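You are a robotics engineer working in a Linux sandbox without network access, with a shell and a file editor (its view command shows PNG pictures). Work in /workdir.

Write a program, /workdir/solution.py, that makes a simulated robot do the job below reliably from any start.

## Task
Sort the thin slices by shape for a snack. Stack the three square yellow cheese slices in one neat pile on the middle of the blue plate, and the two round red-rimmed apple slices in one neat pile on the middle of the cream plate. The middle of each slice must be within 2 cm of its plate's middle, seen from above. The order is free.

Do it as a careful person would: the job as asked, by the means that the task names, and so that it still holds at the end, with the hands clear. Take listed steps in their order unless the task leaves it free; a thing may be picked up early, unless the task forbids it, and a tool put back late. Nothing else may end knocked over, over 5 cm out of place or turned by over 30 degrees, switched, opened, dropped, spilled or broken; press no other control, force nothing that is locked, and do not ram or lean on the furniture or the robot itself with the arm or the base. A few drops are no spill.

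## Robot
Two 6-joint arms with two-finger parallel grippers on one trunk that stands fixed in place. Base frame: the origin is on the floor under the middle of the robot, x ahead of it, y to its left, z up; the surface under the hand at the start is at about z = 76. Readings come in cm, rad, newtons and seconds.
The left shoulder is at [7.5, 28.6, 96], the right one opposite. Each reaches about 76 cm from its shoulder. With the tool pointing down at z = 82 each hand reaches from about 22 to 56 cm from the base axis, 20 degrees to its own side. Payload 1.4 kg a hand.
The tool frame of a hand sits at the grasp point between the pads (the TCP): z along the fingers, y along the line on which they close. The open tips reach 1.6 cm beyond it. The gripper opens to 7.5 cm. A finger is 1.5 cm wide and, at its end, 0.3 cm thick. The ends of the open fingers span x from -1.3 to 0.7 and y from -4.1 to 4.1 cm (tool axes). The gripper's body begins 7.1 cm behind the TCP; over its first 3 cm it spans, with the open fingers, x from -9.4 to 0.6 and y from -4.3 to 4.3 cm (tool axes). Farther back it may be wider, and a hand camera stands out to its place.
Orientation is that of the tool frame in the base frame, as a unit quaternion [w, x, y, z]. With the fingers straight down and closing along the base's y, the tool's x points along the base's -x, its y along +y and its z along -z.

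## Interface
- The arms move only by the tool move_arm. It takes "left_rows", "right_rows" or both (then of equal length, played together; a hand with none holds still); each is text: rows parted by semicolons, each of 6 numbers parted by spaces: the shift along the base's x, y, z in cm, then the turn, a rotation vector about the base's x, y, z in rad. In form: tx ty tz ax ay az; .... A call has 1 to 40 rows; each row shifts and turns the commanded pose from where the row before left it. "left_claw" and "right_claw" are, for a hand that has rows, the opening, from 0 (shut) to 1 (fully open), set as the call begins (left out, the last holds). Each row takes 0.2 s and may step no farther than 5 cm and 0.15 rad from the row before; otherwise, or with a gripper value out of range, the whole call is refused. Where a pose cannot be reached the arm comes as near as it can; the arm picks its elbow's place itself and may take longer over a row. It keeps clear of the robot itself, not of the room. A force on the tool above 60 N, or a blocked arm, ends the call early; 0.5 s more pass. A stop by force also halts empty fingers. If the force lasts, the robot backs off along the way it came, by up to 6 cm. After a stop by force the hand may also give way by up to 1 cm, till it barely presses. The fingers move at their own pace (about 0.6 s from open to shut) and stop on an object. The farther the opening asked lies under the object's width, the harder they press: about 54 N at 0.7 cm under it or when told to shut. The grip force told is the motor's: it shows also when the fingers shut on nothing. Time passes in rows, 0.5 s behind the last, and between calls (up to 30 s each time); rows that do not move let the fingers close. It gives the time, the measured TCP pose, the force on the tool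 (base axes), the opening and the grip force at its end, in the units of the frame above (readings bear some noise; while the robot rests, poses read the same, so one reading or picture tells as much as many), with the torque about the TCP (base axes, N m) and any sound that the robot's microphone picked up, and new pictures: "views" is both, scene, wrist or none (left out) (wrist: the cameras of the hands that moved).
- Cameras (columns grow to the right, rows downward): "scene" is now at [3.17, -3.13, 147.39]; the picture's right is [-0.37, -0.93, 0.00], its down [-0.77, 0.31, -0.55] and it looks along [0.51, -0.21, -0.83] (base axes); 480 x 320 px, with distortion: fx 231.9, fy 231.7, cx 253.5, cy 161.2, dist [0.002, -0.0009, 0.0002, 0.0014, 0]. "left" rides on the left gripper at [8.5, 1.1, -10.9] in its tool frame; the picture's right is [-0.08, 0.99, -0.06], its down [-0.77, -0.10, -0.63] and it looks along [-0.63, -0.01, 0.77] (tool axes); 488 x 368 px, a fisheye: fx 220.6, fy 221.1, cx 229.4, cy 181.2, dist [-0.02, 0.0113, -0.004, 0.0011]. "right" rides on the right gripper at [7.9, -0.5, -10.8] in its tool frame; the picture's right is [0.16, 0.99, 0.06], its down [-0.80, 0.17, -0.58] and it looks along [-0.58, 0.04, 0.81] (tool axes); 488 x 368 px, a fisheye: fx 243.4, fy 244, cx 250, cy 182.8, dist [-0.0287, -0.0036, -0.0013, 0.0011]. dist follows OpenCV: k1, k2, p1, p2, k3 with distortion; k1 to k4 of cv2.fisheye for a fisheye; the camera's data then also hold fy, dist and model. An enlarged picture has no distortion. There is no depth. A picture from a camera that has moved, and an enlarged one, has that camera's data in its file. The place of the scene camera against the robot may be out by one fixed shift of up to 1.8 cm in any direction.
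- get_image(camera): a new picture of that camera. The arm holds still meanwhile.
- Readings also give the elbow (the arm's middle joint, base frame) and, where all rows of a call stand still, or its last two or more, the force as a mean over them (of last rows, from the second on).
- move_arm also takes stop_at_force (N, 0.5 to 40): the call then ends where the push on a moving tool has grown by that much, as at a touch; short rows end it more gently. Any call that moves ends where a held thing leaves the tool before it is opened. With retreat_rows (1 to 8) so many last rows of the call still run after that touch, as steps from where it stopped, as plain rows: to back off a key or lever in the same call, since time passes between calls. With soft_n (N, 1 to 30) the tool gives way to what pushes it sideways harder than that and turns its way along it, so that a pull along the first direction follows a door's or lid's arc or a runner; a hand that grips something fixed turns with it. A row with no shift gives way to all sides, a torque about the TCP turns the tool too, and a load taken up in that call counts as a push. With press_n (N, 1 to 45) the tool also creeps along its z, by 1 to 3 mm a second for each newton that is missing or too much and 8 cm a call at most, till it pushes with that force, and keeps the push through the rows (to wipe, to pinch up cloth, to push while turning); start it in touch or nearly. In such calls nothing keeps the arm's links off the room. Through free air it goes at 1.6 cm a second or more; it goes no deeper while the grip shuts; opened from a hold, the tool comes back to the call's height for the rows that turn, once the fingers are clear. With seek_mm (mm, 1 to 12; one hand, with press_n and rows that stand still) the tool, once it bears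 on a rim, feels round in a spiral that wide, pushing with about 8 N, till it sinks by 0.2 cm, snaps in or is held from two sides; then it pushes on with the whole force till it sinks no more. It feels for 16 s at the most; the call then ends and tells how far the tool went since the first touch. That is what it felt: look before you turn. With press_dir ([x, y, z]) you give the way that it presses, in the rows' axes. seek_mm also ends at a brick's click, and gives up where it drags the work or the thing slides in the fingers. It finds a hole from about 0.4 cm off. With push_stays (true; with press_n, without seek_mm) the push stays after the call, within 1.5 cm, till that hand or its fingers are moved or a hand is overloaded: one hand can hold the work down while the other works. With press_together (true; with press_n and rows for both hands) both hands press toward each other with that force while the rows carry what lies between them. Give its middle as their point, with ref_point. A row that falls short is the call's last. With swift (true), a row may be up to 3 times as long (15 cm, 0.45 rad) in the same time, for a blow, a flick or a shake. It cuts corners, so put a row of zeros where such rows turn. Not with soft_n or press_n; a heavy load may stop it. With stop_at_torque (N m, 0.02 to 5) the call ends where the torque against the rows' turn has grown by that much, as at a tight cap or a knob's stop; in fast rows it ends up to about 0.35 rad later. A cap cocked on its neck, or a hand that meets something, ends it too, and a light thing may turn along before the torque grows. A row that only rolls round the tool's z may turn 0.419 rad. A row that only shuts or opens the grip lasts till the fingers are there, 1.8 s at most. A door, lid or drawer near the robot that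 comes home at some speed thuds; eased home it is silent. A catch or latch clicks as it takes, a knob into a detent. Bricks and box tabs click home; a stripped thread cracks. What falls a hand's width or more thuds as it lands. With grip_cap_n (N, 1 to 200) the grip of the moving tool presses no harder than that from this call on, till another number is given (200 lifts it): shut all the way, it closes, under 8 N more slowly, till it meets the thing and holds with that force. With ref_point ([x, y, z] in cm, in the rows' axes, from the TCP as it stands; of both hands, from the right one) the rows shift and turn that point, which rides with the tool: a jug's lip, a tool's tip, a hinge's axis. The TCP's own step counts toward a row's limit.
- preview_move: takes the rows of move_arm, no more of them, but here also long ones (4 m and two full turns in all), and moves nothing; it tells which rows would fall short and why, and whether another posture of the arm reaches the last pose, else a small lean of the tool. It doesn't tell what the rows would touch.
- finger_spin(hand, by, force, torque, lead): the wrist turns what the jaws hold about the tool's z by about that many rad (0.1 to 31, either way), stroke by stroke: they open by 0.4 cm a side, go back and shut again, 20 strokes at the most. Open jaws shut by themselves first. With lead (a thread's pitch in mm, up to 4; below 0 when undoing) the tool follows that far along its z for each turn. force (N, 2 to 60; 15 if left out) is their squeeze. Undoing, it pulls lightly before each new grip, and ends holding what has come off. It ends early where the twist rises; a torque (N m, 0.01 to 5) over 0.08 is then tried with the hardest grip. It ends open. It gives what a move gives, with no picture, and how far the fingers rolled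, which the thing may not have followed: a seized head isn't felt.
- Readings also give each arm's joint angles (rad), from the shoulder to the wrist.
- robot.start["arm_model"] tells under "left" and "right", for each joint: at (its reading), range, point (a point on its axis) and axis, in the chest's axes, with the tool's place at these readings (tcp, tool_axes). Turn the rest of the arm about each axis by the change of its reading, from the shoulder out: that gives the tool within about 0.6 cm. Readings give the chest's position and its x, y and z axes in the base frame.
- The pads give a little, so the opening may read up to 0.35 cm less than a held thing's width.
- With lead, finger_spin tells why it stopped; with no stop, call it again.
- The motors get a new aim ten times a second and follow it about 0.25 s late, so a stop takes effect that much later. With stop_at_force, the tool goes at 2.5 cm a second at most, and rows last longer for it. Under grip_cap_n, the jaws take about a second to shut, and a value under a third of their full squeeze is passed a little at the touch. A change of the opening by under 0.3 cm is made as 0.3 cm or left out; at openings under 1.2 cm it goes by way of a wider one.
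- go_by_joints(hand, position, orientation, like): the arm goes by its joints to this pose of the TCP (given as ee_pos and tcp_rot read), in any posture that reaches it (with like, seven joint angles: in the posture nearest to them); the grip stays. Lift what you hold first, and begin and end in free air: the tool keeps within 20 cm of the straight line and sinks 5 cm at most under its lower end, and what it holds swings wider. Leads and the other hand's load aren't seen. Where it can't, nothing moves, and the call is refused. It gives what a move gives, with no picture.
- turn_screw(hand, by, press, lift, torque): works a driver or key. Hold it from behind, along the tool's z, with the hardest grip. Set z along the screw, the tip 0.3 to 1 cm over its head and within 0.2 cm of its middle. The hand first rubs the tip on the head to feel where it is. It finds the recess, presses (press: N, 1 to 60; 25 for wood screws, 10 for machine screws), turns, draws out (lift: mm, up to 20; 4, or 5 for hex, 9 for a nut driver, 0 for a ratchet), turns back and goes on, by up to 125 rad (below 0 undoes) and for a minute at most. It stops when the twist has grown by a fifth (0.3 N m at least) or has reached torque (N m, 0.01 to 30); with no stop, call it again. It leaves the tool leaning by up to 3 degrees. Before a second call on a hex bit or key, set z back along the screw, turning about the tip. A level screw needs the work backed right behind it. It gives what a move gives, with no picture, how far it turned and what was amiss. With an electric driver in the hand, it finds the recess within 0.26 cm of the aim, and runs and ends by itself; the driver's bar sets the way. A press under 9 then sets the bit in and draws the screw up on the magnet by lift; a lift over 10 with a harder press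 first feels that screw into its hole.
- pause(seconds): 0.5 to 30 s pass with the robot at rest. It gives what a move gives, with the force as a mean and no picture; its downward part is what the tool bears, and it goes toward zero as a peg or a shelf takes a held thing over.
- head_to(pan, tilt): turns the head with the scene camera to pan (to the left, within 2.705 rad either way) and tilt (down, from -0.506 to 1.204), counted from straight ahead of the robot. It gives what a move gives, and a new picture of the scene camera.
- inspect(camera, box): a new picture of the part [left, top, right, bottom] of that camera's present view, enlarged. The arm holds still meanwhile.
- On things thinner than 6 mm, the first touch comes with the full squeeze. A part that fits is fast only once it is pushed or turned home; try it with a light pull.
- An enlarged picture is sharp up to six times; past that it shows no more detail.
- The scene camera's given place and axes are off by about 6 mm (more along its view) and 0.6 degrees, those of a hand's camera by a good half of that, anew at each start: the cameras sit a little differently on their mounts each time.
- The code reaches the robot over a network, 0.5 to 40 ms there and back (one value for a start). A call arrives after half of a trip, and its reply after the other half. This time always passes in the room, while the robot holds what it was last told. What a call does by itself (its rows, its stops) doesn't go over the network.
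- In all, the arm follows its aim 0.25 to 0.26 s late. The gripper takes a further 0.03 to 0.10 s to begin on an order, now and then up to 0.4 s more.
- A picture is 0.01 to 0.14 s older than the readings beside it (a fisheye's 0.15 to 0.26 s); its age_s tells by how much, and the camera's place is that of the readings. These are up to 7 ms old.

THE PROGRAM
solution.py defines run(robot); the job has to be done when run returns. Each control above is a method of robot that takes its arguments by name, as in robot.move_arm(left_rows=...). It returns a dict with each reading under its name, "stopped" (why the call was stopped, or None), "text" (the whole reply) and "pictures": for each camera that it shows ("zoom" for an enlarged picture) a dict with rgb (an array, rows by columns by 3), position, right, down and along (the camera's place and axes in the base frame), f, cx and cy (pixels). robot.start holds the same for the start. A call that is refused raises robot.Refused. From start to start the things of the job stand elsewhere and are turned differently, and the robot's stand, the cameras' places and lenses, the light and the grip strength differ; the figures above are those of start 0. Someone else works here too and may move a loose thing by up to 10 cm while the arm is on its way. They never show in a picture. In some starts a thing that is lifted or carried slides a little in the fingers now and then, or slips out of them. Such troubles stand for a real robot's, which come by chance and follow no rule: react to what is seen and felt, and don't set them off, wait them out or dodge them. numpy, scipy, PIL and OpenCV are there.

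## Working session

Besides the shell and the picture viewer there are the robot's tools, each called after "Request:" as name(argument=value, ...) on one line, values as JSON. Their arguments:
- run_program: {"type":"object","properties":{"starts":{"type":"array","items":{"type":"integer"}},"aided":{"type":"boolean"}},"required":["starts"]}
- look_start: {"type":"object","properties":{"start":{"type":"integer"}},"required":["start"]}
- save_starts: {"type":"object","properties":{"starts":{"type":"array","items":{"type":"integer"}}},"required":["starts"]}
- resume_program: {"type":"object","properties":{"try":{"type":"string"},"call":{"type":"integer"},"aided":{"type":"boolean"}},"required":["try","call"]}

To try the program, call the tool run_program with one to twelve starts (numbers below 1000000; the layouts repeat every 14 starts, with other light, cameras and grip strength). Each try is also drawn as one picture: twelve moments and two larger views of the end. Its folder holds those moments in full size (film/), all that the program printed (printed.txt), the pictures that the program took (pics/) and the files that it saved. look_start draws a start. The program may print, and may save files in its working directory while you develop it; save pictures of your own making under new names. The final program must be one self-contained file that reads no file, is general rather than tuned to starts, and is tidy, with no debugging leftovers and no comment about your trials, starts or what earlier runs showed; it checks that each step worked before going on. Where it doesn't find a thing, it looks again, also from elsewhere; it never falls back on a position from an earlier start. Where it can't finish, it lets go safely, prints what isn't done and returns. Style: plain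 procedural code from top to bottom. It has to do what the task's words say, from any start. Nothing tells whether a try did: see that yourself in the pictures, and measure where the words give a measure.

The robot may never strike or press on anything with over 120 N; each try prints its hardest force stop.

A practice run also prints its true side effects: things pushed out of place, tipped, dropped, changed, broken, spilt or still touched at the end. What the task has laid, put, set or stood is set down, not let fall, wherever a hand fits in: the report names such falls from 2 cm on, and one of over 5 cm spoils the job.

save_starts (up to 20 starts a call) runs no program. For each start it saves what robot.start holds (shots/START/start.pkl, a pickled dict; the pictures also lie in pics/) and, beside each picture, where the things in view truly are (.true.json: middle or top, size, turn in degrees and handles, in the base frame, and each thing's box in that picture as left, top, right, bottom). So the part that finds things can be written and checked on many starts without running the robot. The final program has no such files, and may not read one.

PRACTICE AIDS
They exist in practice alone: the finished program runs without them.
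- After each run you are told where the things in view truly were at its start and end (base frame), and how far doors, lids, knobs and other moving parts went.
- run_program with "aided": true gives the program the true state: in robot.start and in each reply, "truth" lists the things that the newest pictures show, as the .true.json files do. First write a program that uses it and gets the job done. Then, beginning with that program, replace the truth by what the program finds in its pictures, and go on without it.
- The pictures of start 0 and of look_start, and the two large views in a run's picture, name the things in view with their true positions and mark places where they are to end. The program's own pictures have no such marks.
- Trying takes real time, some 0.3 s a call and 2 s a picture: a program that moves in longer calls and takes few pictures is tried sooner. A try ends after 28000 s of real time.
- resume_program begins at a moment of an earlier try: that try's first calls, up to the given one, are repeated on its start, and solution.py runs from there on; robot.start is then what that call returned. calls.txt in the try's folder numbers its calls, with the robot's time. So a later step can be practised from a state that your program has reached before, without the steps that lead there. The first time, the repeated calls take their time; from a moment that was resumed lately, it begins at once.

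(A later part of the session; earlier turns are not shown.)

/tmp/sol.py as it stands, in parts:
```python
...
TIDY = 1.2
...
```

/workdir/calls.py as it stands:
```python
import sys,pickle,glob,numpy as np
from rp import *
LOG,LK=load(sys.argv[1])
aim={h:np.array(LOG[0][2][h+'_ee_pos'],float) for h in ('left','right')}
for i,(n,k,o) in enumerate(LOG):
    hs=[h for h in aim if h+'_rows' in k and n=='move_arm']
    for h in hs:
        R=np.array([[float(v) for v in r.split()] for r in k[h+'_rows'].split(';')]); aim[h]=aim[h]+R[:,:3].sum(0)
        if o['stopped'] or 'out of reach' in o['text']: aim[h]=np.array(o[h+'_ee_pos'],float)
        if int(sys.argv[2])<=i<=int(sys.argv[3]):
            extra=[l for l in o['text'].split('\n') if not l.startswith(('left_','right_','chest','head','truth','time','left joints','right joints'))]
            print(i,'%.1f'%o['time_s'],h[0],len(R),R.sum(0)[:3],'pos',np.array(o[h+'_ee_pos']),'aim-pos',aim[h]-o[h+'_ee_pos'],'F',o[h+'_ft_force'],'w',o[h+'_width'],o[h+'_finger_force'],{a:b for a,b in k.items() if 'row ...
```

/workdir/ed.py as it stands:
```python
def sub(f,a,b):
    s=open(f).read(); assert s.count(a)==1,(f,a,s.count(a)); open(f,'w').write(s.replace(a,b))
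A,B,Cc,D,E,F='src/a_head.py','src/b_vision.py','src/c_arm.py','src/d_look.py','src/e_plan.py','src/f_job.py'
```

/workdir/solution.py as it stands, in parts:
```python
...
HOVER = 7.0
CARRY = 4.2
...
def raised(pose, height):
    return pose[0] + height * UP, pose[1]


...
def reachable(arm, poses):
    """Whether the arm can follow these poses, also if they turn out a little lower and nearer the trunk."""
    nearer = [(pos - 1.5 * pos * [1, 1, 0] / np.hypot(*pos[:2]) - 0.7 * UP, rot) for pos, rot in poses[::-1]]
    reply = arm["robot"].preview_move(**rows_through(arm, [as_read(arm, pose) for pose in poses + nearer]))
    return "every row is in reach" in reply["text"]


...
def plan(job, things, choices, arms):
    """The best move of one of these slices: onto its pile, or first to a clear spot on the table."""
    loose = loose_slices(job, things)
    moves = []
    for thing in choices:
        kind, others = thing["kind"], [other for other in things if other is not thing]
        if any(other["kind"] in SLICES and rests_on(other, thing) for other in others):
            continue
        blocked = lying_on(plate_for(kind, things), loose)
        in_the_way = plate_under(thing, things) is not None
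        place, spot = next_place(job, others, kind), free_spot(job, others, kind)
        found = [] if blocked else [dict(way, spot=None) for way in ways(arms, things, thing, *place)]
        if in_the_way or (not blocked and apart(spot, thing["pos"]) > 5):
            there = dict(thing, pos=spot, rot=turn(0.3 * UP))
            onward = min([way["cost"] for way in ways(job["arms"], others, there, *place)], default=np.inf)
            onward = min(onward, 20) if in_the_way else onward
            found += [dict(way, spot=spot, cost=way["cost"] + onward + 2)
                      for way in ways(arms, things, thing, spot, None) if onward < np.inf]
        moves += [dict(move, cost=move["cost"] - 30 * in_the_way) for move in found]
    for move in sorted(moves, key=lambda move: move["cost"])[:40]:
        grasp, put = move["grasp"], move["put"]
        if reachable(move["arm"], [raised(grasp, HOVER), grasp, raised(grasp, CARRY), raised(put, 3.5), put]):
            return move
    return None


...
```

```bash
cd /workdir && cat src/*.py > solution.py; for s in 145 146 149; do echo == $s; grep -E "^PLAN|FAIL|DID|!!|INSPECT|Done|Not done|CRASH|preview" runs/026_start$s/printed.txt | awk '/preview/{n++; if(n<=2)print substr($0,1,420); next} {if(n>2)print "   ... "n" previews"; n=0; print substr($0,1,150)}'; done
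```

```text
== 145
PLAN 1.9s ('right', 'ap(31.5,-6.1,0.90 y0 t0 s1.00 v1.0 r75)', 'cost 1.4 hd 60 pitch 15 puthd 30', None)
PLAN 0.6s ('right', 'ap(30.5,-4.6,0.85 y0 t0 s1.00 v1.0 r22)', 'cost 1.2 hd 60 pitch 15 puthd 45', None)
PLAN 1.8s ('right', 'ap(25.4,12.9,0.90 y0 t0 s1.00 v1.0 r74)', 'cost 1.4 hd 91 pitch 15 puthd 45', None)
   preview right hand would fall short: row 9 (row 9: the arm would meet the robot's body; short by 3.4 cm and 0.0 rad; another posture of the arm reaches the last pose)
   preview right hand would fall short: row 9 (row 9: the arm would meet the robot's body; short by 3.5 cm and 0.0 rad; another posture of the arm reaches the last pose)
   ... 26 previews
PLAN 0.5s ('right', 'ap(23.9,15.2,0.90 y0 t0 s1.00 v1.0 r22)', 'cost 5.7 hd 120 pitch 40 puthd 45', None)
PLAN 0.5s ('right', 'ap(24.2,15.1,0.92 y0 t0 s1.00 v1.0 r18)', 'cost 1.8 hd 90 pitch 15 puthd 45', None)
   preview right hand would fall short: row 9 (row 9: the arm would meet the robot's body; short by 3.3 cm and 0.0 rad; another posture of the arm reaches the last pose)
   preview right hand would fall short: row 9 (row 9: the arm would meet the robot's body; short by 3.5 cm and 0.0 rad; another posture of the arm reaches the last pose)
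   ... 26 previews
PLAN 0.6s ('right', 'ap(24.0,15.2,0.96 y0 t0 s1.00 v1.0 r20)', 'cost 5.7 hd 120 pitch 40 puthd 45', None)
FAIL approach 104
PLAN 1.9s ('right', 'ap(25.4,12.9,0.90 y0 t0 s1.00 v1.0 r74)', 'cost 1.6 hd 61 pitch 15 puthd 45', None)
   preview right hand would fall short: row 9 (row 9: the arm would meet the robot's body; short by 3.3 cm and 0.0 rad; another posture of the arm reaches the last pose)
   preview right hand would fall short: row 9 (row 9: the arm would meet the robot's body; short by 3.4 cm and 0.0 rad; another posture of the arm reaches the last pose)
   ... 11 previews
PLAN 0.6s ('right', 'ap(24.0,15.1,0.77 y0 t0 s1.00 v1.0 r21)', 'cost 3.9 hd 60 pitch 5 puthd 90', None)
PLAN 1.0s ('left', 'ch(34.8,16.7,0.80 y119 t0 s1.00 v1.0 r77)', 'cost 1.7 hd -61 pitch 20 puthd -30', None)
PLAN 0.3s ('left', 'ch(34.5,17.1,0.69 y117 t0 s1.00 v1.0 r20)', 'cost 1.7 hd -63 pitch 15 puthd -30', None)
PLAN 0.7s ('left', 'ch(34.4,-17.3,0.80 y140 t0 s0.80 v1.0 r78)', 'cost 2.0 hd -40 pitch 25 puthd -30', None)
PLAN 0.2s ('left', 'ch(33.3,-17.5,0.74 y137 t0 s0.95 v1.0 r18)', 'cost 1.9 hd -43 pitch 25 puthd -30', None)
PLAN 0.4s ('left', 'ch(29.6,2.5,0.80 y157 t0 s1.00 v1.0 r73)', 'cost 2.6 hd -23 pitch 15 puthd -30', None)
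PLAN 0.3s ('left', 'ch(29.0,2.7,0.76 y155 t0 s0.92 v1.0 r19)', 'cost 3.5 hd -25 pitch 15 puthd -30', None)
Done: 3 cheese slices are piled on the blue plate.
Done: 2 apple slices are piled on the cream plate.
== 146
PLAN 2.6s ('right', 'ap(28.3,4.2,0.90 y0 t0 s1.00 v1.0 r72)', 'cost 1.0 hd 60 pitch 10 puthd 45', None)
PLAN 0.5s ('right', 'ap(26.9,5.5,0.98 y0 t0 s1.00 v1.0 r22)', 'cost 1.0 hd 75 pitch 10 puthd 45', None)
FAIL pick 14
PLAN 2.5s ('left', 'ch(31.6,14.4,0.80 y1 t0 s1.00 v1.0 r75)', 'cost 1.4 hd 1 pitch 10 puthd -0', None)
PLAN 0.3s ('left', 'ch(30.9,15.0,0.86 y2 t0 s1.00 v1.0 r21)', 'cost 1.5 hd 2 pitch 10 puthd 0', None)
   !! 36 move_arm stopped in row 5 (left hand): the held thing left the tool; the commanded pose is now the measured one time_s: 69.0 | left joints al
FAIL pick 36
PLAN 2.3s ('right', 'ap(28.4,-14.9,0.90 y0 t0 s1.00 v1.0 r74)', 'cost 1.5 hd 60 pitch 10 puthd 45', None)
PLAN 0.6s ('right', 'ap(27.3,-13.9,0.93 y0 t0 s1.00 v1.0 r21)', 'cost 1.3 hd 60 pitch 5 puthd 45', None)
PLAN 1.6s ('left', 'ch(31.1,14.4,0.80 y179 t0 s0.95 v1.0 r74)', 'cost 1.8 hd -91 pitch 10 puthd -45', None)
PLAN 0.3s ('left', 'ch(30.3,14.8,0.87 y0 t0 s1.00 v1.0 r20)', 'cost 1.7 hd -90 pitch 10 puthd -45', None)
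   preview right hand would fall short: row 2, 8, 9, 10 (row 2: the arm would meet the robot's body; short by 2.8 cm and 0.0 rad; no clear posture reaches the last pose from here; it does with the tool turned by [-0.244, 0.052, 0.07] rad about the base axes)
   preview right hand would fall short: row 2, 8, 9, 10 (row 2: the arm would meet the robot's body; short by 3.5 cm and 0.0 rad; no clear posture reaches the last pose from here; it does with the tool turned by [-0.122, 0.209, 0.087] rad about the base axes)
   ... 3 previews
PLAN 1.2s ('right', 'ch(36.5,-25.0,0.80 y58 t0 s0.89 v1.0 r77)', 'cost 3.4 hd 58 pitch 30 puthd 45', None)
PLAN 0.3s ('right', 'ch(35.7,-24.5,0.71 y54 t0 s1.00 v1.0 r19)', 'cost 3.4 hd 54 pitch 30 puthd 45', None)
   preview right hand would fall short: row 2, 8, 9, 10 (row 2: the arm would meet the robot's body; short by 1.6 cm and 0.0 rad; another posture of the arm reaches the last pose)
   preview right hand would fall short: row 2, 8, 9, 10 (row 2: the arm would meet the robot's body; short by 2.6 cm and 0.0 rad; another posture of the arm reaches the last pose)
   ... 6 previews
PLAN 0.9s ('right', 'ap(22.1,2.5,0.90 y0 t0 s1.00 v1.0 r70)', 'cost 3.4 hd 45 pitch -15 puthd 105', None)
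PLAN 0.5s ('right', 'ap(20.4,3.4,0.69 y0 t0 s1.00 v1.0 r23)', 'cost 2.8 hd 15 pitch -20 puthd -60', None)
   preview right hand would fall short: row 9, 10 (row 9: the arm would meet the robot's body; short by 2.2 cm and 0.0 rad; another posture of the arm reaches the last pose)
PLAN 0.5s ('right', 'ap(20.6,3.3,0.70 y0 t0 s1.00 v1.0 r22)', 'cost 2.7 hd 15 pitch -20 puthd -60', None)
FAIL carry 204
FAIL put 221
PLAN 0.5s ('right', 'ap(34.9,-1.1,0.90 y0 t0 s1.00 v1.0 r74)', 'cost 0.9 hd 45 pitch 15 puthd 30', None)
PLAN 0.2s ('right', 'ap(33.6,0.2,0.91 y0 t0 s1.00 v1.0 r21)', 'cost 0.7 hd 45 pitch 10 puthd 45', None)
PLAN 0.2s ('right', 'ch(21.4,-8.3,0.80 y85 t0 s0.78 v1.0 r77)', 'cost 5.3 hd -5 pitch -20 puthd -15', array([34. ,  0. ,  0.8]))
PLAN 0.2s ('right', 'ch(19.4,-7.0,0.80 y170 t0 s1.00 v1.0 r22)', 'cost 5.6 hd -10 pitch -20 puthd -15', array([34. ,  0. ,  0.8]))
PLAN 0.1s ('left', 'ch(35.4,-0.1,0.80 y173 t0 s1.00 v1.0 r75)', 'cost 1.4 hd -97 pitch 15 puthd -50', None)
PLAN 0.1s ('left', 'ch(34.6,0.3,0.72 y174 t0 s1.00 v1.0 r20)', 'cost 1.4 hd -96 pitch 15 puthd -50', None)
Done: 3 cheese slices are piled on the blue plate.
Done: 2 apple slices are piled on the cream plate.
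== 149
PLAN 1.9s ('left', 'ch(34.5,26.3,0.80 y168 t0 s1.00 v1.0 r79)', 'cost 1.7 hd -12 pitch 15 puthd -15', None)
PLAN 0.2s ('left', 'ch(33.7,26.8,1.03 y165 t0 s0.92 v1.0 r20)', 'cost 1.6 hd -15 pitch 10 puthd -15', None)
PLAN 1.6s ('right', 'ap(34.3,-1.8,0.90 y0 t0 s1.00 v1.0 r75)', 'cost 1.8 hd 60 pitch 25 puthd 30', None)
PLAN 0.2s ('right', 'ap(33.6,-0.9,0.85 y0 t0 s1.00 v1.0 r21)', 'cost 1.7 hd 60 pitch 25 puthd 45', None)
PLAN 1.3s ('right', 'ap(29.7,15.5,0.90 y0 t0 s1.00 v1.0 r75)', 'cost 1.9 hd 60 pitch 25 puthd 30', None)
PLAN 0.5s ('right', 'ap(28.7,16.9,0.82 y0 t0 s1.00 v1.0 r20)', 'cost 1.8 hd 60 pitch 25 puthd 30', None)
PLAN 0.6s ('left', 'ch(25.5,3.3,0.80 y6 t0 s1.00 v1.0 r72)', 'cost 2.9 hd -84 pitch 15 puthd -15', None)
PLAN 0.2s ('left', 'ch(24.6,2.6,0.81 y3 t0 s1.00 v1.0 r20)', 'cost 3.1 hd -87 pitch 15 puthd -15', None)
PLAN 0.3s ('right', 'ch(41.5,-21.9,0.80 y51 t0 s1.00 v1.0 r81)', 'cost 3.8 hd 51 pitch 5 puthd 60', array([34. ,  0. ,  0.8]))
PLAN 0.2s ('right', 'ch(40.5,-21.3,0.79 y54 t0 s1.00 v1.0 r21)', 'cost 3.8 hd 54 pitch 5 puthd 60', array([34. ,  0. ,  0.8]))
   !! 185 move_arm stopped in row 6 (right hand): the held thing left the tool; the commanded pose is now the measured one time_s: 295.2 | right joint
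FAIL pick 185
PLAN 0.3s ('right', 'ch(41.0,-21.7,0.80 y50 t0 s0.75 v1.0 r77)', 'cost 4.1 hd 50 pitch 5 puthd 45', array([34. ,  0. ,  0.8]))
PLAN 0.3s ('right', 'ch(40.3,-21.3,0.77 y54 t0 s1.00 v1.0 r21)', 'cost 4.1 hd -36 pitch 0 puthd 15', array([34. ,  0. ,  0.8]))
PLAN 0.2s ('right', 'ch(40.4,-21.7,0.81 y53 t0 s1.00 v1.0 r21)', 'cost 4.1 hd -37 pitch 0 puthd 15', array([34. ,  0. ,  0.8]))
PLAN 0.1s ('left', 'ch(35.2,-0.7,0.80 y102 t0 s0.97 v1.0 r76)', 'cost 1.7 hd 12 pitch 15 puthd -15', None)
PLAN 0.1s ('left', 'ch(33.9,-0.8,0.79 y99 t0 s0.97 v1.0 r19)', 'cost 1.7 hd 9 pitch 15 puthd -15', None)
Done: 3 cheese slices are piled on the blue plate.
Done: 2 apple slices are piled on the cream plate.
```

```bash
cd /workdir && cat > /tmp/td.py <<'EOF'
import glob,re,sys,numpy as np
R=[]
for f in sorted(sum([glob.glob(f'/workdir/runs/{p}*/printed.txt') for p in sys.argv[1:]],[])):
    ins=False;last=None
    for l in open(f):
        if l.startswith('INSPECT'): ins=True
        if l.startswith('PLAN'): ins=False
        m=re.match(r' fingers (\d+) 1.0',l)
        if m: last=m[1]
        m=re.match(r' TIDY \w+ (\w+) \[(.*)\]',l)
        if m and not ins:
            v=np.array(m[2].split(),float); R.append((np.hypot(*v[:2]),m[1],v,f.split('/')[3],last))
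for k in('cheese','apple'): print(k,np.histogram([r[0] for r in R if r[1]==k],[0,.2,.3,.4,.5,.6,.8,1,9])[0])
for r in R:
    if r[0]>.5: print('%.2f'%r[0],*r[1:])
EOF
python3 /tmp/td.py 016 018 019 02
```

```text
cheese [46 23  6  3  4  4  1  0]
apple [39 14  7  1  1  2  0  0]
0.53 cheese [-0.28  0.45  2.21] 016_start3 188
0.50 cheese [0.1  0.49 3.07] 016_start3 273
0.77 cheese [0.71 0.29 2.25] 016_start4 235
0.70 cheese [ 0.7  -0.03  2.84] 016_start7 213
0.60 cheese [-0.22 -0.56  2.68] 018_start12 209
0.69 cheese [-0.65  0.23  2.77] 018_start9 328
0.55 apple [ 0.44 -0.33  2.15] 024_start25 120
0.52 cheese [-0.46 -0.25  2.27] 026_start146 156
0.57 cheese [-0.54  0.18  2.35] 026_start147 126
0.84 cheese [-0.84  0.05  3.54] 026_start147 209
0.64 apple [0.64 0.08 1.31] 026_start149 78
0.65 apple [ 0.65 -0.03  1.94] 026_start149 121
```

```bash
cd /workdir && for a in "026_start149 70 83" "026_start147 201 214" "016_start4 228 240" "018_start9 321 333"; do echo "== $a"; python3 calls.py $a | cut -c1-165; done
```

```text
== 026_start149 70 83
70 113.8 r 5 [ 0.35 -0.52  0.46] pos [53.63 -2.92 83.73] aim-pos [-0.07 -0.   -0.42] F [-1.5, -1.7, 0.1] w 6.06 3.1  
71 116.2 r 9 [-0.14 -0.14 -2.92] pos [53.54 -2.9  81.26] aim-pos [-0.12 -0.17 -0.87] F [0.6, 0.9, 0.7] w 6.06 2.7  
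72 117.3 r 3 [-0.05 -0.08 -0.7 ] pos [53.47 -2.95 80.46] aim-pos [-0.1  -0.2  -0.77] F [-2.9, -1.1, 1.3] w 6.06 3.7  
73 118.0 r 1 [0. 0. 0.] pos [53.47 -2.95 80.47] aim-pos [-0.1  -0.2  -0.78] F [-1.7, -0.5, 1.5] w 6.06 3.1 {'views': 'wrist'} 
74 119.9 r 3 [ 0.19  0.37 -0.67] pos [53.35 -2.93 79.37] aim-pos [ 0.21  0.15 -0.36] F [-5.8, -4.3, 0.1] w 6.06 3.2  
75 120.8 r 2 [ 0.26  0.15 -0.07] pos [53.78 -2.59 79.45] aim-pos [ 0.04 -0.04 -0.5 ] F [-10.1, -6.8, 0.8] w 6.06 2.9  
76 121.9 r 3 [0.01 0.01 0.68] pos [53.69 -2.66 79.18] aim-pos [0.13 0.04 0.45] F [-2.1, -2.6, -0.4] w 6.06 2.6  
77 122.9 r 1 [0. 0. 0.] pos [53.72 -2.7  79.2 ] aim-pos [0.1  0.08 0.43] F [2.5, 1.7, -0.3] w 7.47 0.0 {'right_claw': 1.0} 
78 123.6 r 1 [0. 0. 0.] pos [53.72 -2.7  79.2 ] aim-pos [0.1  0.08 0.43] F [2.7, 1.8, -0.8] w 7.47 0.0  
79 125.1 r 5 [0.23 0.14 1.46] pos [53.86 -2.62 80.4 ] aim-pos [0.19 0.13 0.69] F [7.7, 4.1, -1.7] w 7.47 0.0  
80 127.1 r 7 [-0.29 -0.15  4.22] pos [53.66 -2.78 84.63] aim-pos [0.11 0.14 0.68] F [-0.5, -1.1, -1.2] w 7.47 0.1  
81 127.8 r 1 [0. 0. 0.] pos [53.63 -2.77 84.64] aim-pos [0.14 0.13 0.67] F [-2.5, -1.6, -1.9] w 7.47 0.0 {'views': 'wrist'} 
82 130.0 r 3 [0.   0.   0.68] pos [53.72 -2.73 85.46] aim-pos [0.05 0.09 0.53] F [-0.4, 0.0, -1.7] w 7.47 0.0  
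83 130.9 r 2 [-0.13 -0.09 -0.57] pos [53.67 -2.72 85.56] aim-pos [-0.03 -0.01 -0.14] F [-3.6, -2.2, -0.7] w 7.47 0.1  
== 026_start147 201 214
201 322.9 l 1 [0. 0. 0.] pos [59.6  17.37 82.79] aim-pos [-0.07 -0.19 -0.33] F [-2.7, 0.6, 0.1] w 5.72 7.6 {'views': 'wrist'} 
202 324.9 l 3 [-0.93 -0.14  0.39] pos [58.39 17.3  81.85] aim-pos [ 0.21 -0.26  1.  ] F [9.7, -2.1, -1.7] w 5.72 7.1  
203 325.8 l 2 [ 0.09 -0.18 -0.26] pos [58.63 17.2  81.79] aim-pos [ 0.06 -0.34  0.8 ] F [12.1, -3.1, -2.1] w 5.72 7.8  
204 326.7 l 2 [-0.01 -0.14 -0.09] pos [58.54 17.1  81.68] aim-pos [ 0.14 -0.38  0.81] F [6.2, -1.4, -0.8] w 5.72 7.5  
205 327.4 l 1 [0. 0. 0.] pos [58.54 17.1  81.68] aim-pos [ 0.14 -0.38  0.81] F [6.9, -2.5, -0.8] w 5.72 7.4 {'views': 'wrist'} 
206 330.2 l 7 [-0.21  0.08 -2.1 ] pos [58.6  16.86 80.89] aim-pos [-0.13 -0.06 -0.5 ] F [-0.4, 0.5, 0.1] w 5.72 7.7  
207 331.1 l 2 [ 0.21  0.2  -0.15] pos [58.64 17.02 80.55] aim-pos [ 0.04 -0.02 -0.31] F [-11.0, 1.8, 1.8] w 5.72 7.9  
208 332.0 l 1 [0. 0. 0.] pos [58.65 17.02 80.57] aim-pos [ 0.03 -0.02 -0.33] F [-4.9, 0.3, 0.9] w 7.49 0.2 {'left_claw': 1.0} 
209 332.7 l 1 [0. 0. 0.] pos [58.65 17.02 80.57] aim-pos [ 0.03 -0.02 -0.33] F [-3.3, 1.2, 1.3] w 7.49 0.0  
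210 334.6 l 7 [ 0.28 -0.06  2.22] pos [58.55 17.01 81.14] aim-pos [ 0.41 -0.08  1.32] F [1.3, -0.1, -2.5] w 7.49 0.1  
211 335.7 l 3 [ 0.07 -0.02  0.66] pos [58.82 16.92 82.14] aim-pos [ 0.21 -0.    0.98] F [2.6, -1.3, -0.8] w 7.49 0.0  
212 337.1 l 4 [-0.36  0.01  2.22] pos [58.48 17.1  84.27] aim-pos [ 0.19 -0.17  1.07] F [-7.4, 1.9, -2.2] w 7.49 0.1  
213 337.8 l 1 [0. 0. 0.] pos [58.57 16.99 84.43] aim-pos [ 0.1  -0.06  0.91] F [-2.1, 0.6, -1.9] w 7.49 0.0 {'views': 'wrist'} 
214 339.9 l 3 [ 0.05 -0.01  0.58] pos [58.63 17.02 84.97] aim-pos [ 0.09 -0.1   0.94] F [7.6, -1.8, -2.2] w 7.49 0.0  
== 016_start4 228 240
228 360.9 l 2 [ 0.28  0.02 -0.13] pos [54.95 20.   80.54] aim-pos [ 0.14 -0.17 -0.33] F [-7.2, 2.0, 0.5] w 5.12 7.1  
229 361.6 l 1 [0. 0. 0.] pos [54.99 20.02 80.55] aim-pos [ 0.1  -0.19 -0.34] F [-5.9, 2.1, 0.1] w 5.12 7.2 {'views': 'wrist'} 
230 363.4 l 3 [ 0.34 -0.31 -0.33] pos [55.13 19.93 80.22] aim-pos [ 0.31 -0.41 -0.34] F [-6.5, 2.1, 0.3] w 5.12 7.6  
231 364.3 l 2 [ 0.13 -0.03 -0.11] pos [55.24 19.85 80.2 ] aim-pos [ 0.33 -0.36 -0.43] F [-3.8, 0.7, 0.8] w 5.12 7.2  
232 365.1 l 1 [0. 0. 0.] pos [55.24 19.85 80.2 ] aim-pos [ 0.33 -0.36 -0.43] F [-3.1, 1.0, 0.2] w 5.12 7.4 {'views': 'wrist'} 
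233 367.4 l 6 [-0.84  0.08 -1.45] pos [54.93 19.88 79.1 ] aim-pos [-0.21 -0.31 -0.78] F [-2.3, 2.2, 1.3] w 5.12 7.0  
234 368.4 l 1 [0. 0. 0.] pos [54.82 19.9  79.05] aim-pos [-0.1  -0.33 -0.73] F [-3.7, 1.2, 1.2] w 7.5 0.0 {'left_claw': 1.0} 
235 369.1 l 1 [0. 0. 0.] pos [54.82 19.9  79.05] aim-pos [-0.1  -0.33 -0.73] F [-3.9, 1.1, 1.1] w 7.5 0.2  
236 371.3 l 8 [ 0.33 -0.07  2.39] pos [54.81 19.92 80.18] aim-pos [ 0.24 -0.42  0.53] F [6.7, -0.5, -1.8] w 7.5 0.0  
237 373.0 l 6 [-0.23  0.4   3.87] pos [54.46 20.12 83.85] aim-pos [ 0.36 -0.22  0.74] F [-3.7, 0.6, -1.2] w 7.5 0.0  
238 373.8 l 1 [0. 0. 0.] pos [54.47 20.12 83.87] aim-pos [ 0.35 -0.22  0.72] F [-1.5, -0.5, -2.2] w 7.5 0.0 {'views': 'wrist'} 
239 375.4 l 3 [0.   0.   0.57] pos [54.46 20.15 84.19] aim-pos [ 0.36 -0.25  0.97] F [0.8, -0.1, -1.9] w 7.5 0.1  
240 376.4 l 2 [-0.   0.   0.3] pos [54.52 20.13 84.54] aim-pos [ 0.3  -0.23  0.92] F [-0.6, 0.0, -1.8] w 7.5 0.2  
== 018_start9 321 333
321 473.3 l 1 [0. 0. 0.] pos [53.38 17.75 80.65] aim-pos [-0.09 -0.34  0.72] F [3.4, 0.7, 0.1] w 5.14 3.1 {'views': 'wrist'} 
322 475.0 l 3 [ 0.18 -0.25  0.36] pos [53.4  17.66 80.82] aim-pos [ 0.07 -0.5   0.91] F [-2.3, 1.1, -1.5] w 5.14 3.2  
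323 475.9 l 2 [-0.03 -0.13  0.  ] pos [53.37 17.61 80.83] aim-pos [ 0.07 -0.59  0.9 ] F [-2.1, 0.8, -1.4] w 5.14 3.0  
324 476.6 l 1 [0. 0. 0.] pos [53.37 17.61 80.83] aim-pos [ 0.07 -0.59  0.9 ] F [-2.3, 2.5, -0.4] w 5.14 3.5 {'views': 'wrist'} 
325 479.0 l 6 [-0.45  0.   -1.9 ] pos [53.24 17.32 79.78] aim-pos [-0.25 -0.29  0.04] F [-3.0, 1.0, 0.2] w 5.14 3.8  
326 480.1 l 3 [0.28 0.18 0.52] pos [53.38 17.47 79.73] aim-pos [-0.12 -0.26  0.62] F [-3.6, 1.4, -0.2] w 5.14 3.3  
327 481.0 l 1 [0. 0. 0.] pos [53.38 17.36 79.72] aim-pos [-0.12 -0.15  0.63] F [4.0, 0.1, -0.5] w 7.47 0.1 {'left_claw': 1.0} 
328 481.7 l 1 [0. 0. 0.] pos [53.38 17.36 79.72] aim-pos [-0.12 -0.15  0.63] F [3.2, -0.4, 0.3] w 7.47 0.1  
329 483.2 l 5 [ 0.33 -0.09  1.56] pos [53.29 17.4  80.35] aim-pos [ 0.3  -0.28  1.56] F [0.5, -0.9, -2.2] w 7.47 0.2  
330 484.3 l 3 [ 0.08 -0.02  0.62] pos [53.57 17.39 81.13] aim-pos [ 0.1  -0.29  1.4 ] F [5.1, -2.3, -2.7] w 7.47 0.1  
331 485.8 l 5 [-0.33  0.09  3.15] pos [53.21 17.38 84.25] aim-pos [ 0.13 -0.19  1.43] F [-2.4, 1.1, -2.1] w 7.47 0.1  
332 486.5 l 1 [0. 0. 0.] pos [53.22 17.39 84.26] aim-pos [ 0.12 -0.2   1.42] F [0.1, -0.7, -2.5] w 7.47 0.0 {'views': 'wrist'} 
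333 488.4 l 4 [ 0.03 -0.01  0.8 ] pos [53.24 17.44 85.03] aim-pos [ 0.14 -0.26  1.45] F [0.2, 0.1, -2.5] w 7.47 0.1  
```

```bash
cd /workdir && cat > /tmp/e6.py <<'EOF'
from ed import *
sub(E,'''        grasp, put = move["grasp"], move["put"]
        if reachable(move["arm"], [raised(grasp, HOVER), grasp, raised(grasp, CARRY), raised(put, 3.5), put]):
''','''        first, last = move["grasp"], move["put"]
        if reachable(move["arm"], [raised(first, HOVER), first, raised(first, CARRY), raised(last, 3.5), last]):
''')
EOF
PYTHONPATH=. python3 /tmp/e6.py; cat src/*.py dev.py > solution.py; python3 -c "import solution"
```

```text
(no output)
```

Request:
run_program(starts=[152,153,1000,1001,1002,1003,1004,1005,1006,1007,1008,1009], aided=true)

```text
start 152: the program ran to its end; ended at 382 s after 244 calls; force stops 0; side effects: none; picture: runs/027_start152/film.png
truly, at the start (base frame, cm): raclette cheese slice middle [47.2, 20.5, 76.3], turned 24.0 degrees; side plate middle [58.3, 2.6, 77.0], turned -169.0 degrees; raclette cheese slice middle [31.9, -5.9, 76.3], turned 30.0 degrees; raclette cheese slice middle [39.5, -28.0, 76.3], turned 102.0 degrees; apple slice middle [42.6, 4.3, 76.4], turned -30.0 degrees; side plate middle [56.0, -21.1, 77.0], turned 176.0 degrees; apple slice middle [34.4, -16.2, 76.4], turned 147.0 degrees
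truly, at the end (base frame, cm): raclette cheese slice middle [58.0, 2.7, 77.6], turned 57.0 degrees; side plate middle [58.3, 2.6, 77.0], turned -169.0 degrees; raclette cheese slice middle [58.2, 2.6, 76.8], turned 58.0 degrees; raclette cheese slice middle [58.5, 2.7, 78.4], turned 57.0 degrees; apple slice middle [55.9, -21.1, 76.9], turned -30.0 degrees; side plate middle [56.0, -21.1, 77.0], turned 176.0 degrees; apple slice middle [55.9, -21.2, 77.8], turned 132.0 degrees

start 153: the program ran to its end; ended at 375 s after 240 calls; force stops 0; side effects: none; picture: runs/027_start153/film.png
truly, at the start (base frame, cm): raclette cheese slice middle [32.3, 11.7, 76.3], turned -100.0 degrees; side plate middle [47.2, 8.0, 77.0], turned -1.0 degrees; raclette cheese slice middle [27.8, -2.6, 76.3], turned -56.0 degrees; raclette cheese slice middle [31.6, -24.6, 76.3], turned 51.0 degrees; apple slice middle [24.7, 10.9, 76.3], turned -37.0 degrees; side plate middle [48.8, -13.3, 77.0], turned -178.0 degrees; apple slice middle [34.2, -15.0, 76.3], turned 0.0 degrees
truly, at the end (base frame, cm): raclette cheese slice middle [47.3, 8.1, 77.6], turned -44.0 degrees; side plate middle [47.2, 8.0, 77.0], turned -1.0 degrees; raclette cheese slice middle [47.5, 7.9, 76.8], turned -45.0 degrees; raclette cheese slice middle [47.1, 8.0, 78.4], turned 136.0 degrees; apple slice middle [48.9, -13.5, 77.7], turned -52.0 degrees; side plate middle [48.8, -13.3, 77.0], turned -178.0 degrees; apple slice middle [49.0, -13.3, 76.8], turned 0.0 degrees

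start 1000: the program ran to its end; ended at 373 s after 239 calls; force stops 0; side effects: none; picture: runs/027_start1000/film.png
truly, at the start (base frame, cm): raclette cheese slice middle [30.8, 14.5, 77.3], turned -178.0 degrees; side plate middle [48.3, 9.3, 78.0], turned 161.0 degrees; raclette cheese slice middle [20.1, -8.1, 77.3], turned -5.0 degrees; raclette cheese slice middle [35.8, -24.7, 77.3], turned 59.0 degrees; apple slice middle [27.5, 4.4, 77.4], turned 174.0 degrees; side plate middle [50.0, -14.4, 78.0], turned -179.0 degrees; apple slice middle [27.7, -14.6, 77.4], turned 165.0 degrees
truly, at the end (base frame, cm): raclette cheese slice middle [48.7, 9.6, 77.8], turned -165.0 degrees; side plate middle [48.3, 9.3, 78.0], turned 161.0 degrees; raclette cheese slice middle [48.2, 9.4, 79.4], turned 15.0 degrees; raclette cheese slice middle [48.4, 9.4, 78.6], turned 15.0 degrees; apple slice middle [49.9, -14.6, 77.9], turned 144.0 degrees; side plate middle [50.0, -14.4, 78.0], turned -179.0 degrees; apple slice middle [50.0, -14.3, 78.8], turned 150.0 degrees

start 1001: the program ran to its end; ended at 354 s after 221 calls; force stops 0; side effects: none; picture: runs/027_start1001/film.png
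truly, at the start (base frame, cm): raclette cheese slice middle [36.1, 32.5, 76.7], turned -20.0 degrees; side plate middle [58.9, 17.2, 77.4], turned -167.0 degrees; raclette cheese slice middle [27.6, 4.9, 76.7], turned -178.0 degrees; raclette cheese slice middle [35.8, -12.1, 76.7], turned 174.0 degrees; apple slice middle [26.4, 23.2, 76.7], turned 21.0 degrees; side plate middle [52.3, -6.0, 77.4], turned 164.0 degrees; apple slice middle [28.4, -3.7, 76.7], turned -38.0 degrees
truly, at the end (base frame, cm): raclette cheese slice middle [59.2, 16.9, 78.8], turned -106.0 degrees; side plate middle [58.9, 17.2, 77.4], turned -167.0 degrees; raclette cheese slice middle [58.9, 17.2, 78.0], turned -105.0 degrees; raclette cheese slice middle [58.8, 17.1, 77.2], turned -105.0 degrees; apple slice middle [52.6, -5.9, 78.1], turned -8.0 degrees; side plate middle [52.3, -6.0, 77.4], turned 164.0 degrees; apple slice middle [52.6, -5.7, 77.2], turned -83.0 degrees

start 1002: the program ran to its end; ended at 394 s after 254 calls; force stops 0; side effects: none; picture: runs/027_start1002/film.png
truly, at the start (base frame, cm): raclette cheese slice middle [34.6, 21.2, 76.2], turned -169.0 degrees; side plate middle [49.9, 13.8, 76.9], turned -65.0 degrees; raclette cheese slice middle [30.5, 2.5, 76.2], turned -7.0 degrees; raclette cheese slice middle [35.3, -13.2, 76.2], turned -1.0 degrees; apple slice middle [27.1, 11.8, 76.3], turned 112.0 degrees; side plate middle [52.8, -10.0, 76.9], turned -180.0 degrees; apple slice middle [25.5, -10.8, 76.3], turned -147.0 degrees
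truly, at the end (base frame, cm): raclette cheese slice middle [57.0, 12.2, 76.7], turned 164.0 degrees; side plate middle [57.0, 12.0, 76.9], turned -65.0 degrees; raclette cheese slice middle [56.8, 12.2, 78.3], turned 76.0 degrees; raclette cheese slice middle [57.1, 12.1, 77.5], turned -15.0 degrees; apple slice middle [53.3, -9.8, 76.8], turned 51.0 degrees; side plate middle [52.8, -10.0, 76.9], turned -180.0 degrees; apple slice middle [53.0, -10.0, 77.7], turned 157.0 degrees

start 1003: the program ran to its end; ended at 391 s after 246 calls; force stops 0; side effects: none; picture: runs/027_start1003/film.png
truly, at the start (base frame, cm): raclette cheese slice middle [33.6, 26.8, 76.7], turned 168.0 degrees; side plate middle [53.4, 17.8, 77.4], turned 107.0 degrees; raclette cheese slice middle [24.5, 3.6, 76.7], turned -174.0 degrees; raclette cheese slice middle [40.4, -21.4, 76.7], turned 51.0 degrees; apple slice middle [28.7, 16.0, 76.7], turned -97.0 degrees; side plate middle [53.3, -3.2, 77.4], turned -174.0 degrees; apple slice middle [33.4, -1.5, 76.7], turned -103.0 degrees
truly, at the end (base frame, cm): raclette cheese slice middle [53.7, 17.7, 77.2], turned 168.0 degrees; side plate middle [53.4, 17.8, 77.4], turned 107.0 degrees; raclette cheese slice middle [53.4, 17.9, 78.0], turned -101.0 degrees; raclette cheese slice middle [53.3, 17.8, 78.8], turned 79.0 degrees; apple slice middle [53.3, -3.2, 78.1], turned -125.0 degrees; side plate middle [53.3, -3.2, 77.4], turned -174.0 degrees; apple slice middle [53.3, -3.3, 77.2], turned -133.0 degrees

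start 1004: the program ran to its end; ended at 406 s after 262 calls; force stops 0; side effects: none; picture: runs/027_start1004/film.png
truly, at the start (base frame, cm): raclette cheese slice middle [32.6, 15.5, 77.3], turned 110.0 degrees; side plate middle [54.7, 7.6, 78.0], turned 59.0 degrees; raclette cheese slice middle [32.5, -2.1, 77.3], turned 156.0 degrees; raclette cheese slice middle [30.2, -16.8, 77.3], turned 97.0 degrees; apple slice middle [28.8, 7.3, 77.4], turned -40.0 degrees; side plate middle [45.4, -15.6, 78.0], turned 175.0 degrees; apple slice middle [22.9, -10.6, 77.4], turned -107.0 degrees
truly, at the end (base frame, cm): raclette cheese slice middle [54.5, 7.7, 78.6], turned 151.0 degrees; side plate middle [54.7, 7.6, 78.0], turned 59.0 degrees; raclette cheese slice middle [54.5, 7.9, 77.8], turned 152.0 degrees; raclette cheese slice middle [54.5, 7.8, 79.4], turned 152.0 degrees; apple slice middle [45.2, -15.8, 77.9], turned -56.0 degrees; side plate middle [45.4, -15.6, 78.0], turned 175.0 degrees; apple slice middle [45.4, -15.9, 78.8], turned -62.0 degrees

start 1005: the program ran to its end; ended at 387 s after 252 calls; force stops 0; side effects: none; picture: runs/027_start1005/film.png
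truly, at the start (base frame, cm): raclette cheese slice middle [42.3, 21.7, 76.9], turned 153.0 degrees; side plate middle [57.5, 12.2, 77.6], turned 179.0 degrees; raclette cheese slice middle [34.1, 7.6, 76.9], turned 61.0 degrees; raclette cheese slice middle [39.9, -17.7, 76.9], turned -96.0 degrees; apple slice middle [42.2, 11.5, 76.9], turned -165.0 degrees; side plate middle [54.7, -10.2, 77.6], turned 166.0 degrees; apple slice middle [40.5, -6.6, 76.9], turned -165.0 degrees
truly, at the end (base frame, cm): raclette cheese slice middle [57.4, 11.9, 77.4], turned 164.0 degrees; side plate middle [57.5, 12.2, 77.6], turned 179.0 degrees; raclette cheese slice middle [57.7, 12.2, 78.2], turned 74.0 degrees; raclette cheese slice middle [58.0, 12.2, 79.0], turned -107.0 degrees; apple slice middle [55.0, -10.5, 78.3], turned -179.0 degrees; side plate middle [54.7, -10.2, 77.6], turned 166.0 degrees; apple slice middle [55.0, -10.8, 77.4], turned -164.0 degrees

start 1006: the program ran to its end; ended at 673 s after 418 calls; force stops 0; side effects: none; picture: runs/027_start1006/film.png
truly, at the start (base frame, cm): raclette cheese slice middle [47.2, 20.5, 76.3], turned 24.0 degrees; side plate middle [58.3, 2.6, 77.0], turned -169.0 degrees; raclette cheese slice middle [31.9, -5.9, 76.3], turned 30.0 degrees; raclette cheese slice middle [39.5, -28.0, 76.3], turned 102.0 degrees; apple slice middle [42.6, 4.3, 76.4], turned -30.0 degrees; side plate middle [56.0, -21.1, 77.0], turned 176.0 degrees; apple slice middle [34.4, -16.2, 76.4], turned 147.0 degrees
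truly, at the end (base frame, cm): raclette cheese slice middle [58.3, 2.7, 77.6], turned 58.0 degrees; side plate middle [58.3, 2.7, 77.0], turned -169.0 degrees; raclette cheese slice middle [58.2, 3.1, 76.8], turned 58.0 degrees; raclette cheese slice middle [58.3, 2.8, 78.4], turned 57.0 degrees; apple slice middle [55.9, -21.1, 76.9], turned -30.0 degrees; side plate middle [56.0, -21.1, 77.0], turned 176.0 degrees; apple slice middle [56.0, -21.2, 77.8], turned 147.0 degrees

start 1007: the program ran to its end; ended at 330 s after 206 calls; force stops 0; side effects: none; picture: runs/027_start1007/film.png
truly, at the start (base frame, cm): raclette cheese slice middle [32.3, 11.7, 76.3], turned -100.0 degrees; side plate middle [47.2, 8.0, 77.0], turned -1.0 degrees; raclette cheese slice middle [27.8, -2.6, 76.3], turned -56.0 degrees; raclette cheese slice middle [31.6, -24.6, 76.3], turned 51.0 degrees; apple slice middle [24.7, 10.9, 76.3], turned -37.0 degrees; side plate middle [48.8, -13.3, 77.0], turned -178.0 degrees; apple slice middle [34.2, -15.0, 76.3], turned 0.0 degrees
truly, at the end (base frame, cm): raclette cheese slice middle [47.2, 8.3, 77.6], turned -45.0 degrees; side plate middle [47.2, 8.0, 77.0], turned -1.0 degrees; raclette cheese slice middle [47.3, 8.2, 76.8], turned -45.0 degrees; raclette cheese slice middle [47.1, 8.1, 78.4], turned 135.0 degrees; apple slice middle [48.8, -13.4, 77.7], turned -52.0 degrees; side plate middle [48.8, -13.3, 77.0], turned -178.0 degrees; apple slice middle [49.0, -13.3, 76.8], turned 0.0 degrees

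start 1008: the program ran to its end; ended at 775 s after 483 calls; force stops 0; side effects: none; picture: runs/027_start1008/film.png
truly, at the start (base frame, cm): raclette cheese slice middle [34.4, 11.4, 76.4], turned 109.0 degrees; side plate middle [49.6, 6.2, 77.1], turned -176.0 degrees; raclette cheese slice middle [33.8, -5.4, 76.4], turned 169.0 degrees; raclette cheese slice middle [34.3, -24.7, 76.4], turned 157.0 degrees; apple slice middle [25.6, -3.1, 76.4], turned -177.0 degrees; side plate middle [50.5, -18.6, 77.1], turned 178.0 degrees; apple slice middle [34.0, -16.2, 76.4], turned 165.0 degrees
truly, at the end (base frame, cm): raclette cheese slice middle [50.1, 6.0, 76.9], turned 136.0 degrees; side plate middle [49.6, 6.2, 77.1], turned -176.0 degrees; raclette cheese slice middle [49.4, 6.4, 77.7], turned 135.0 degrees; raclette cheese slice middle [49.7, 6.4, 78.5], turned 136.0 degrees; apple slice middle [50.5, -18.6, 77.8], turned -176.0 degrees; side plate middle [50.5, -18.6, 77.1], turned 178.0 degrees; apple slice middle [50.5, -18.7, 76.9], turned 165.0 degrees

start 1009: the program ran to its end; ended at 568 s after 357 calls; force stops 0; side effects: none; picture: runs/027_start1009/film.png
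truly, at the start (base frame, cm): raclette cheese slice middle [31.2, 24.8, 75.6], turned 97.0 degrees; side plate middle [47.0, 13.0, 76.3], turned -93.0 degrees; raclette cheese slice middle [23.9, 4.4, 75.6], turned -7.0 degrees; raclette cheese slice middle [33.0, -22.1, 75.6], turned 63.0 degrees; apple slice middle [24.1, 17.1, 75.7], turned -180.0 degrees; side plate middle [50.6, -9.9, 76.3], turned -164.0 degrees; apple slice middle [29.3, -4.3, 75.7], turned 151.0 degrees
truly, at the end (base frame, cm): raclette cheese slice middle [47.2, 12.8, 76.1], turned 92.0 degrees; side plate middle [47.0, 13.0, 76.3], turned -93.0 degrees; raclette cheese slice middle [46.9, 13.1, 76.9], turned -91.0 degrees; raclette cheese slice middle [47.1, 13.0, 77.7], turned 90.0 degrees; apple slice middle [51.1, -9.8, 77.1], turned 137.0 degrees; side plate middle [50.6, -9.9, 76.3], turned -164.0 degrees; apple slice middle [50.8, -10.0, 76.2], turned 121.0 degrees
```

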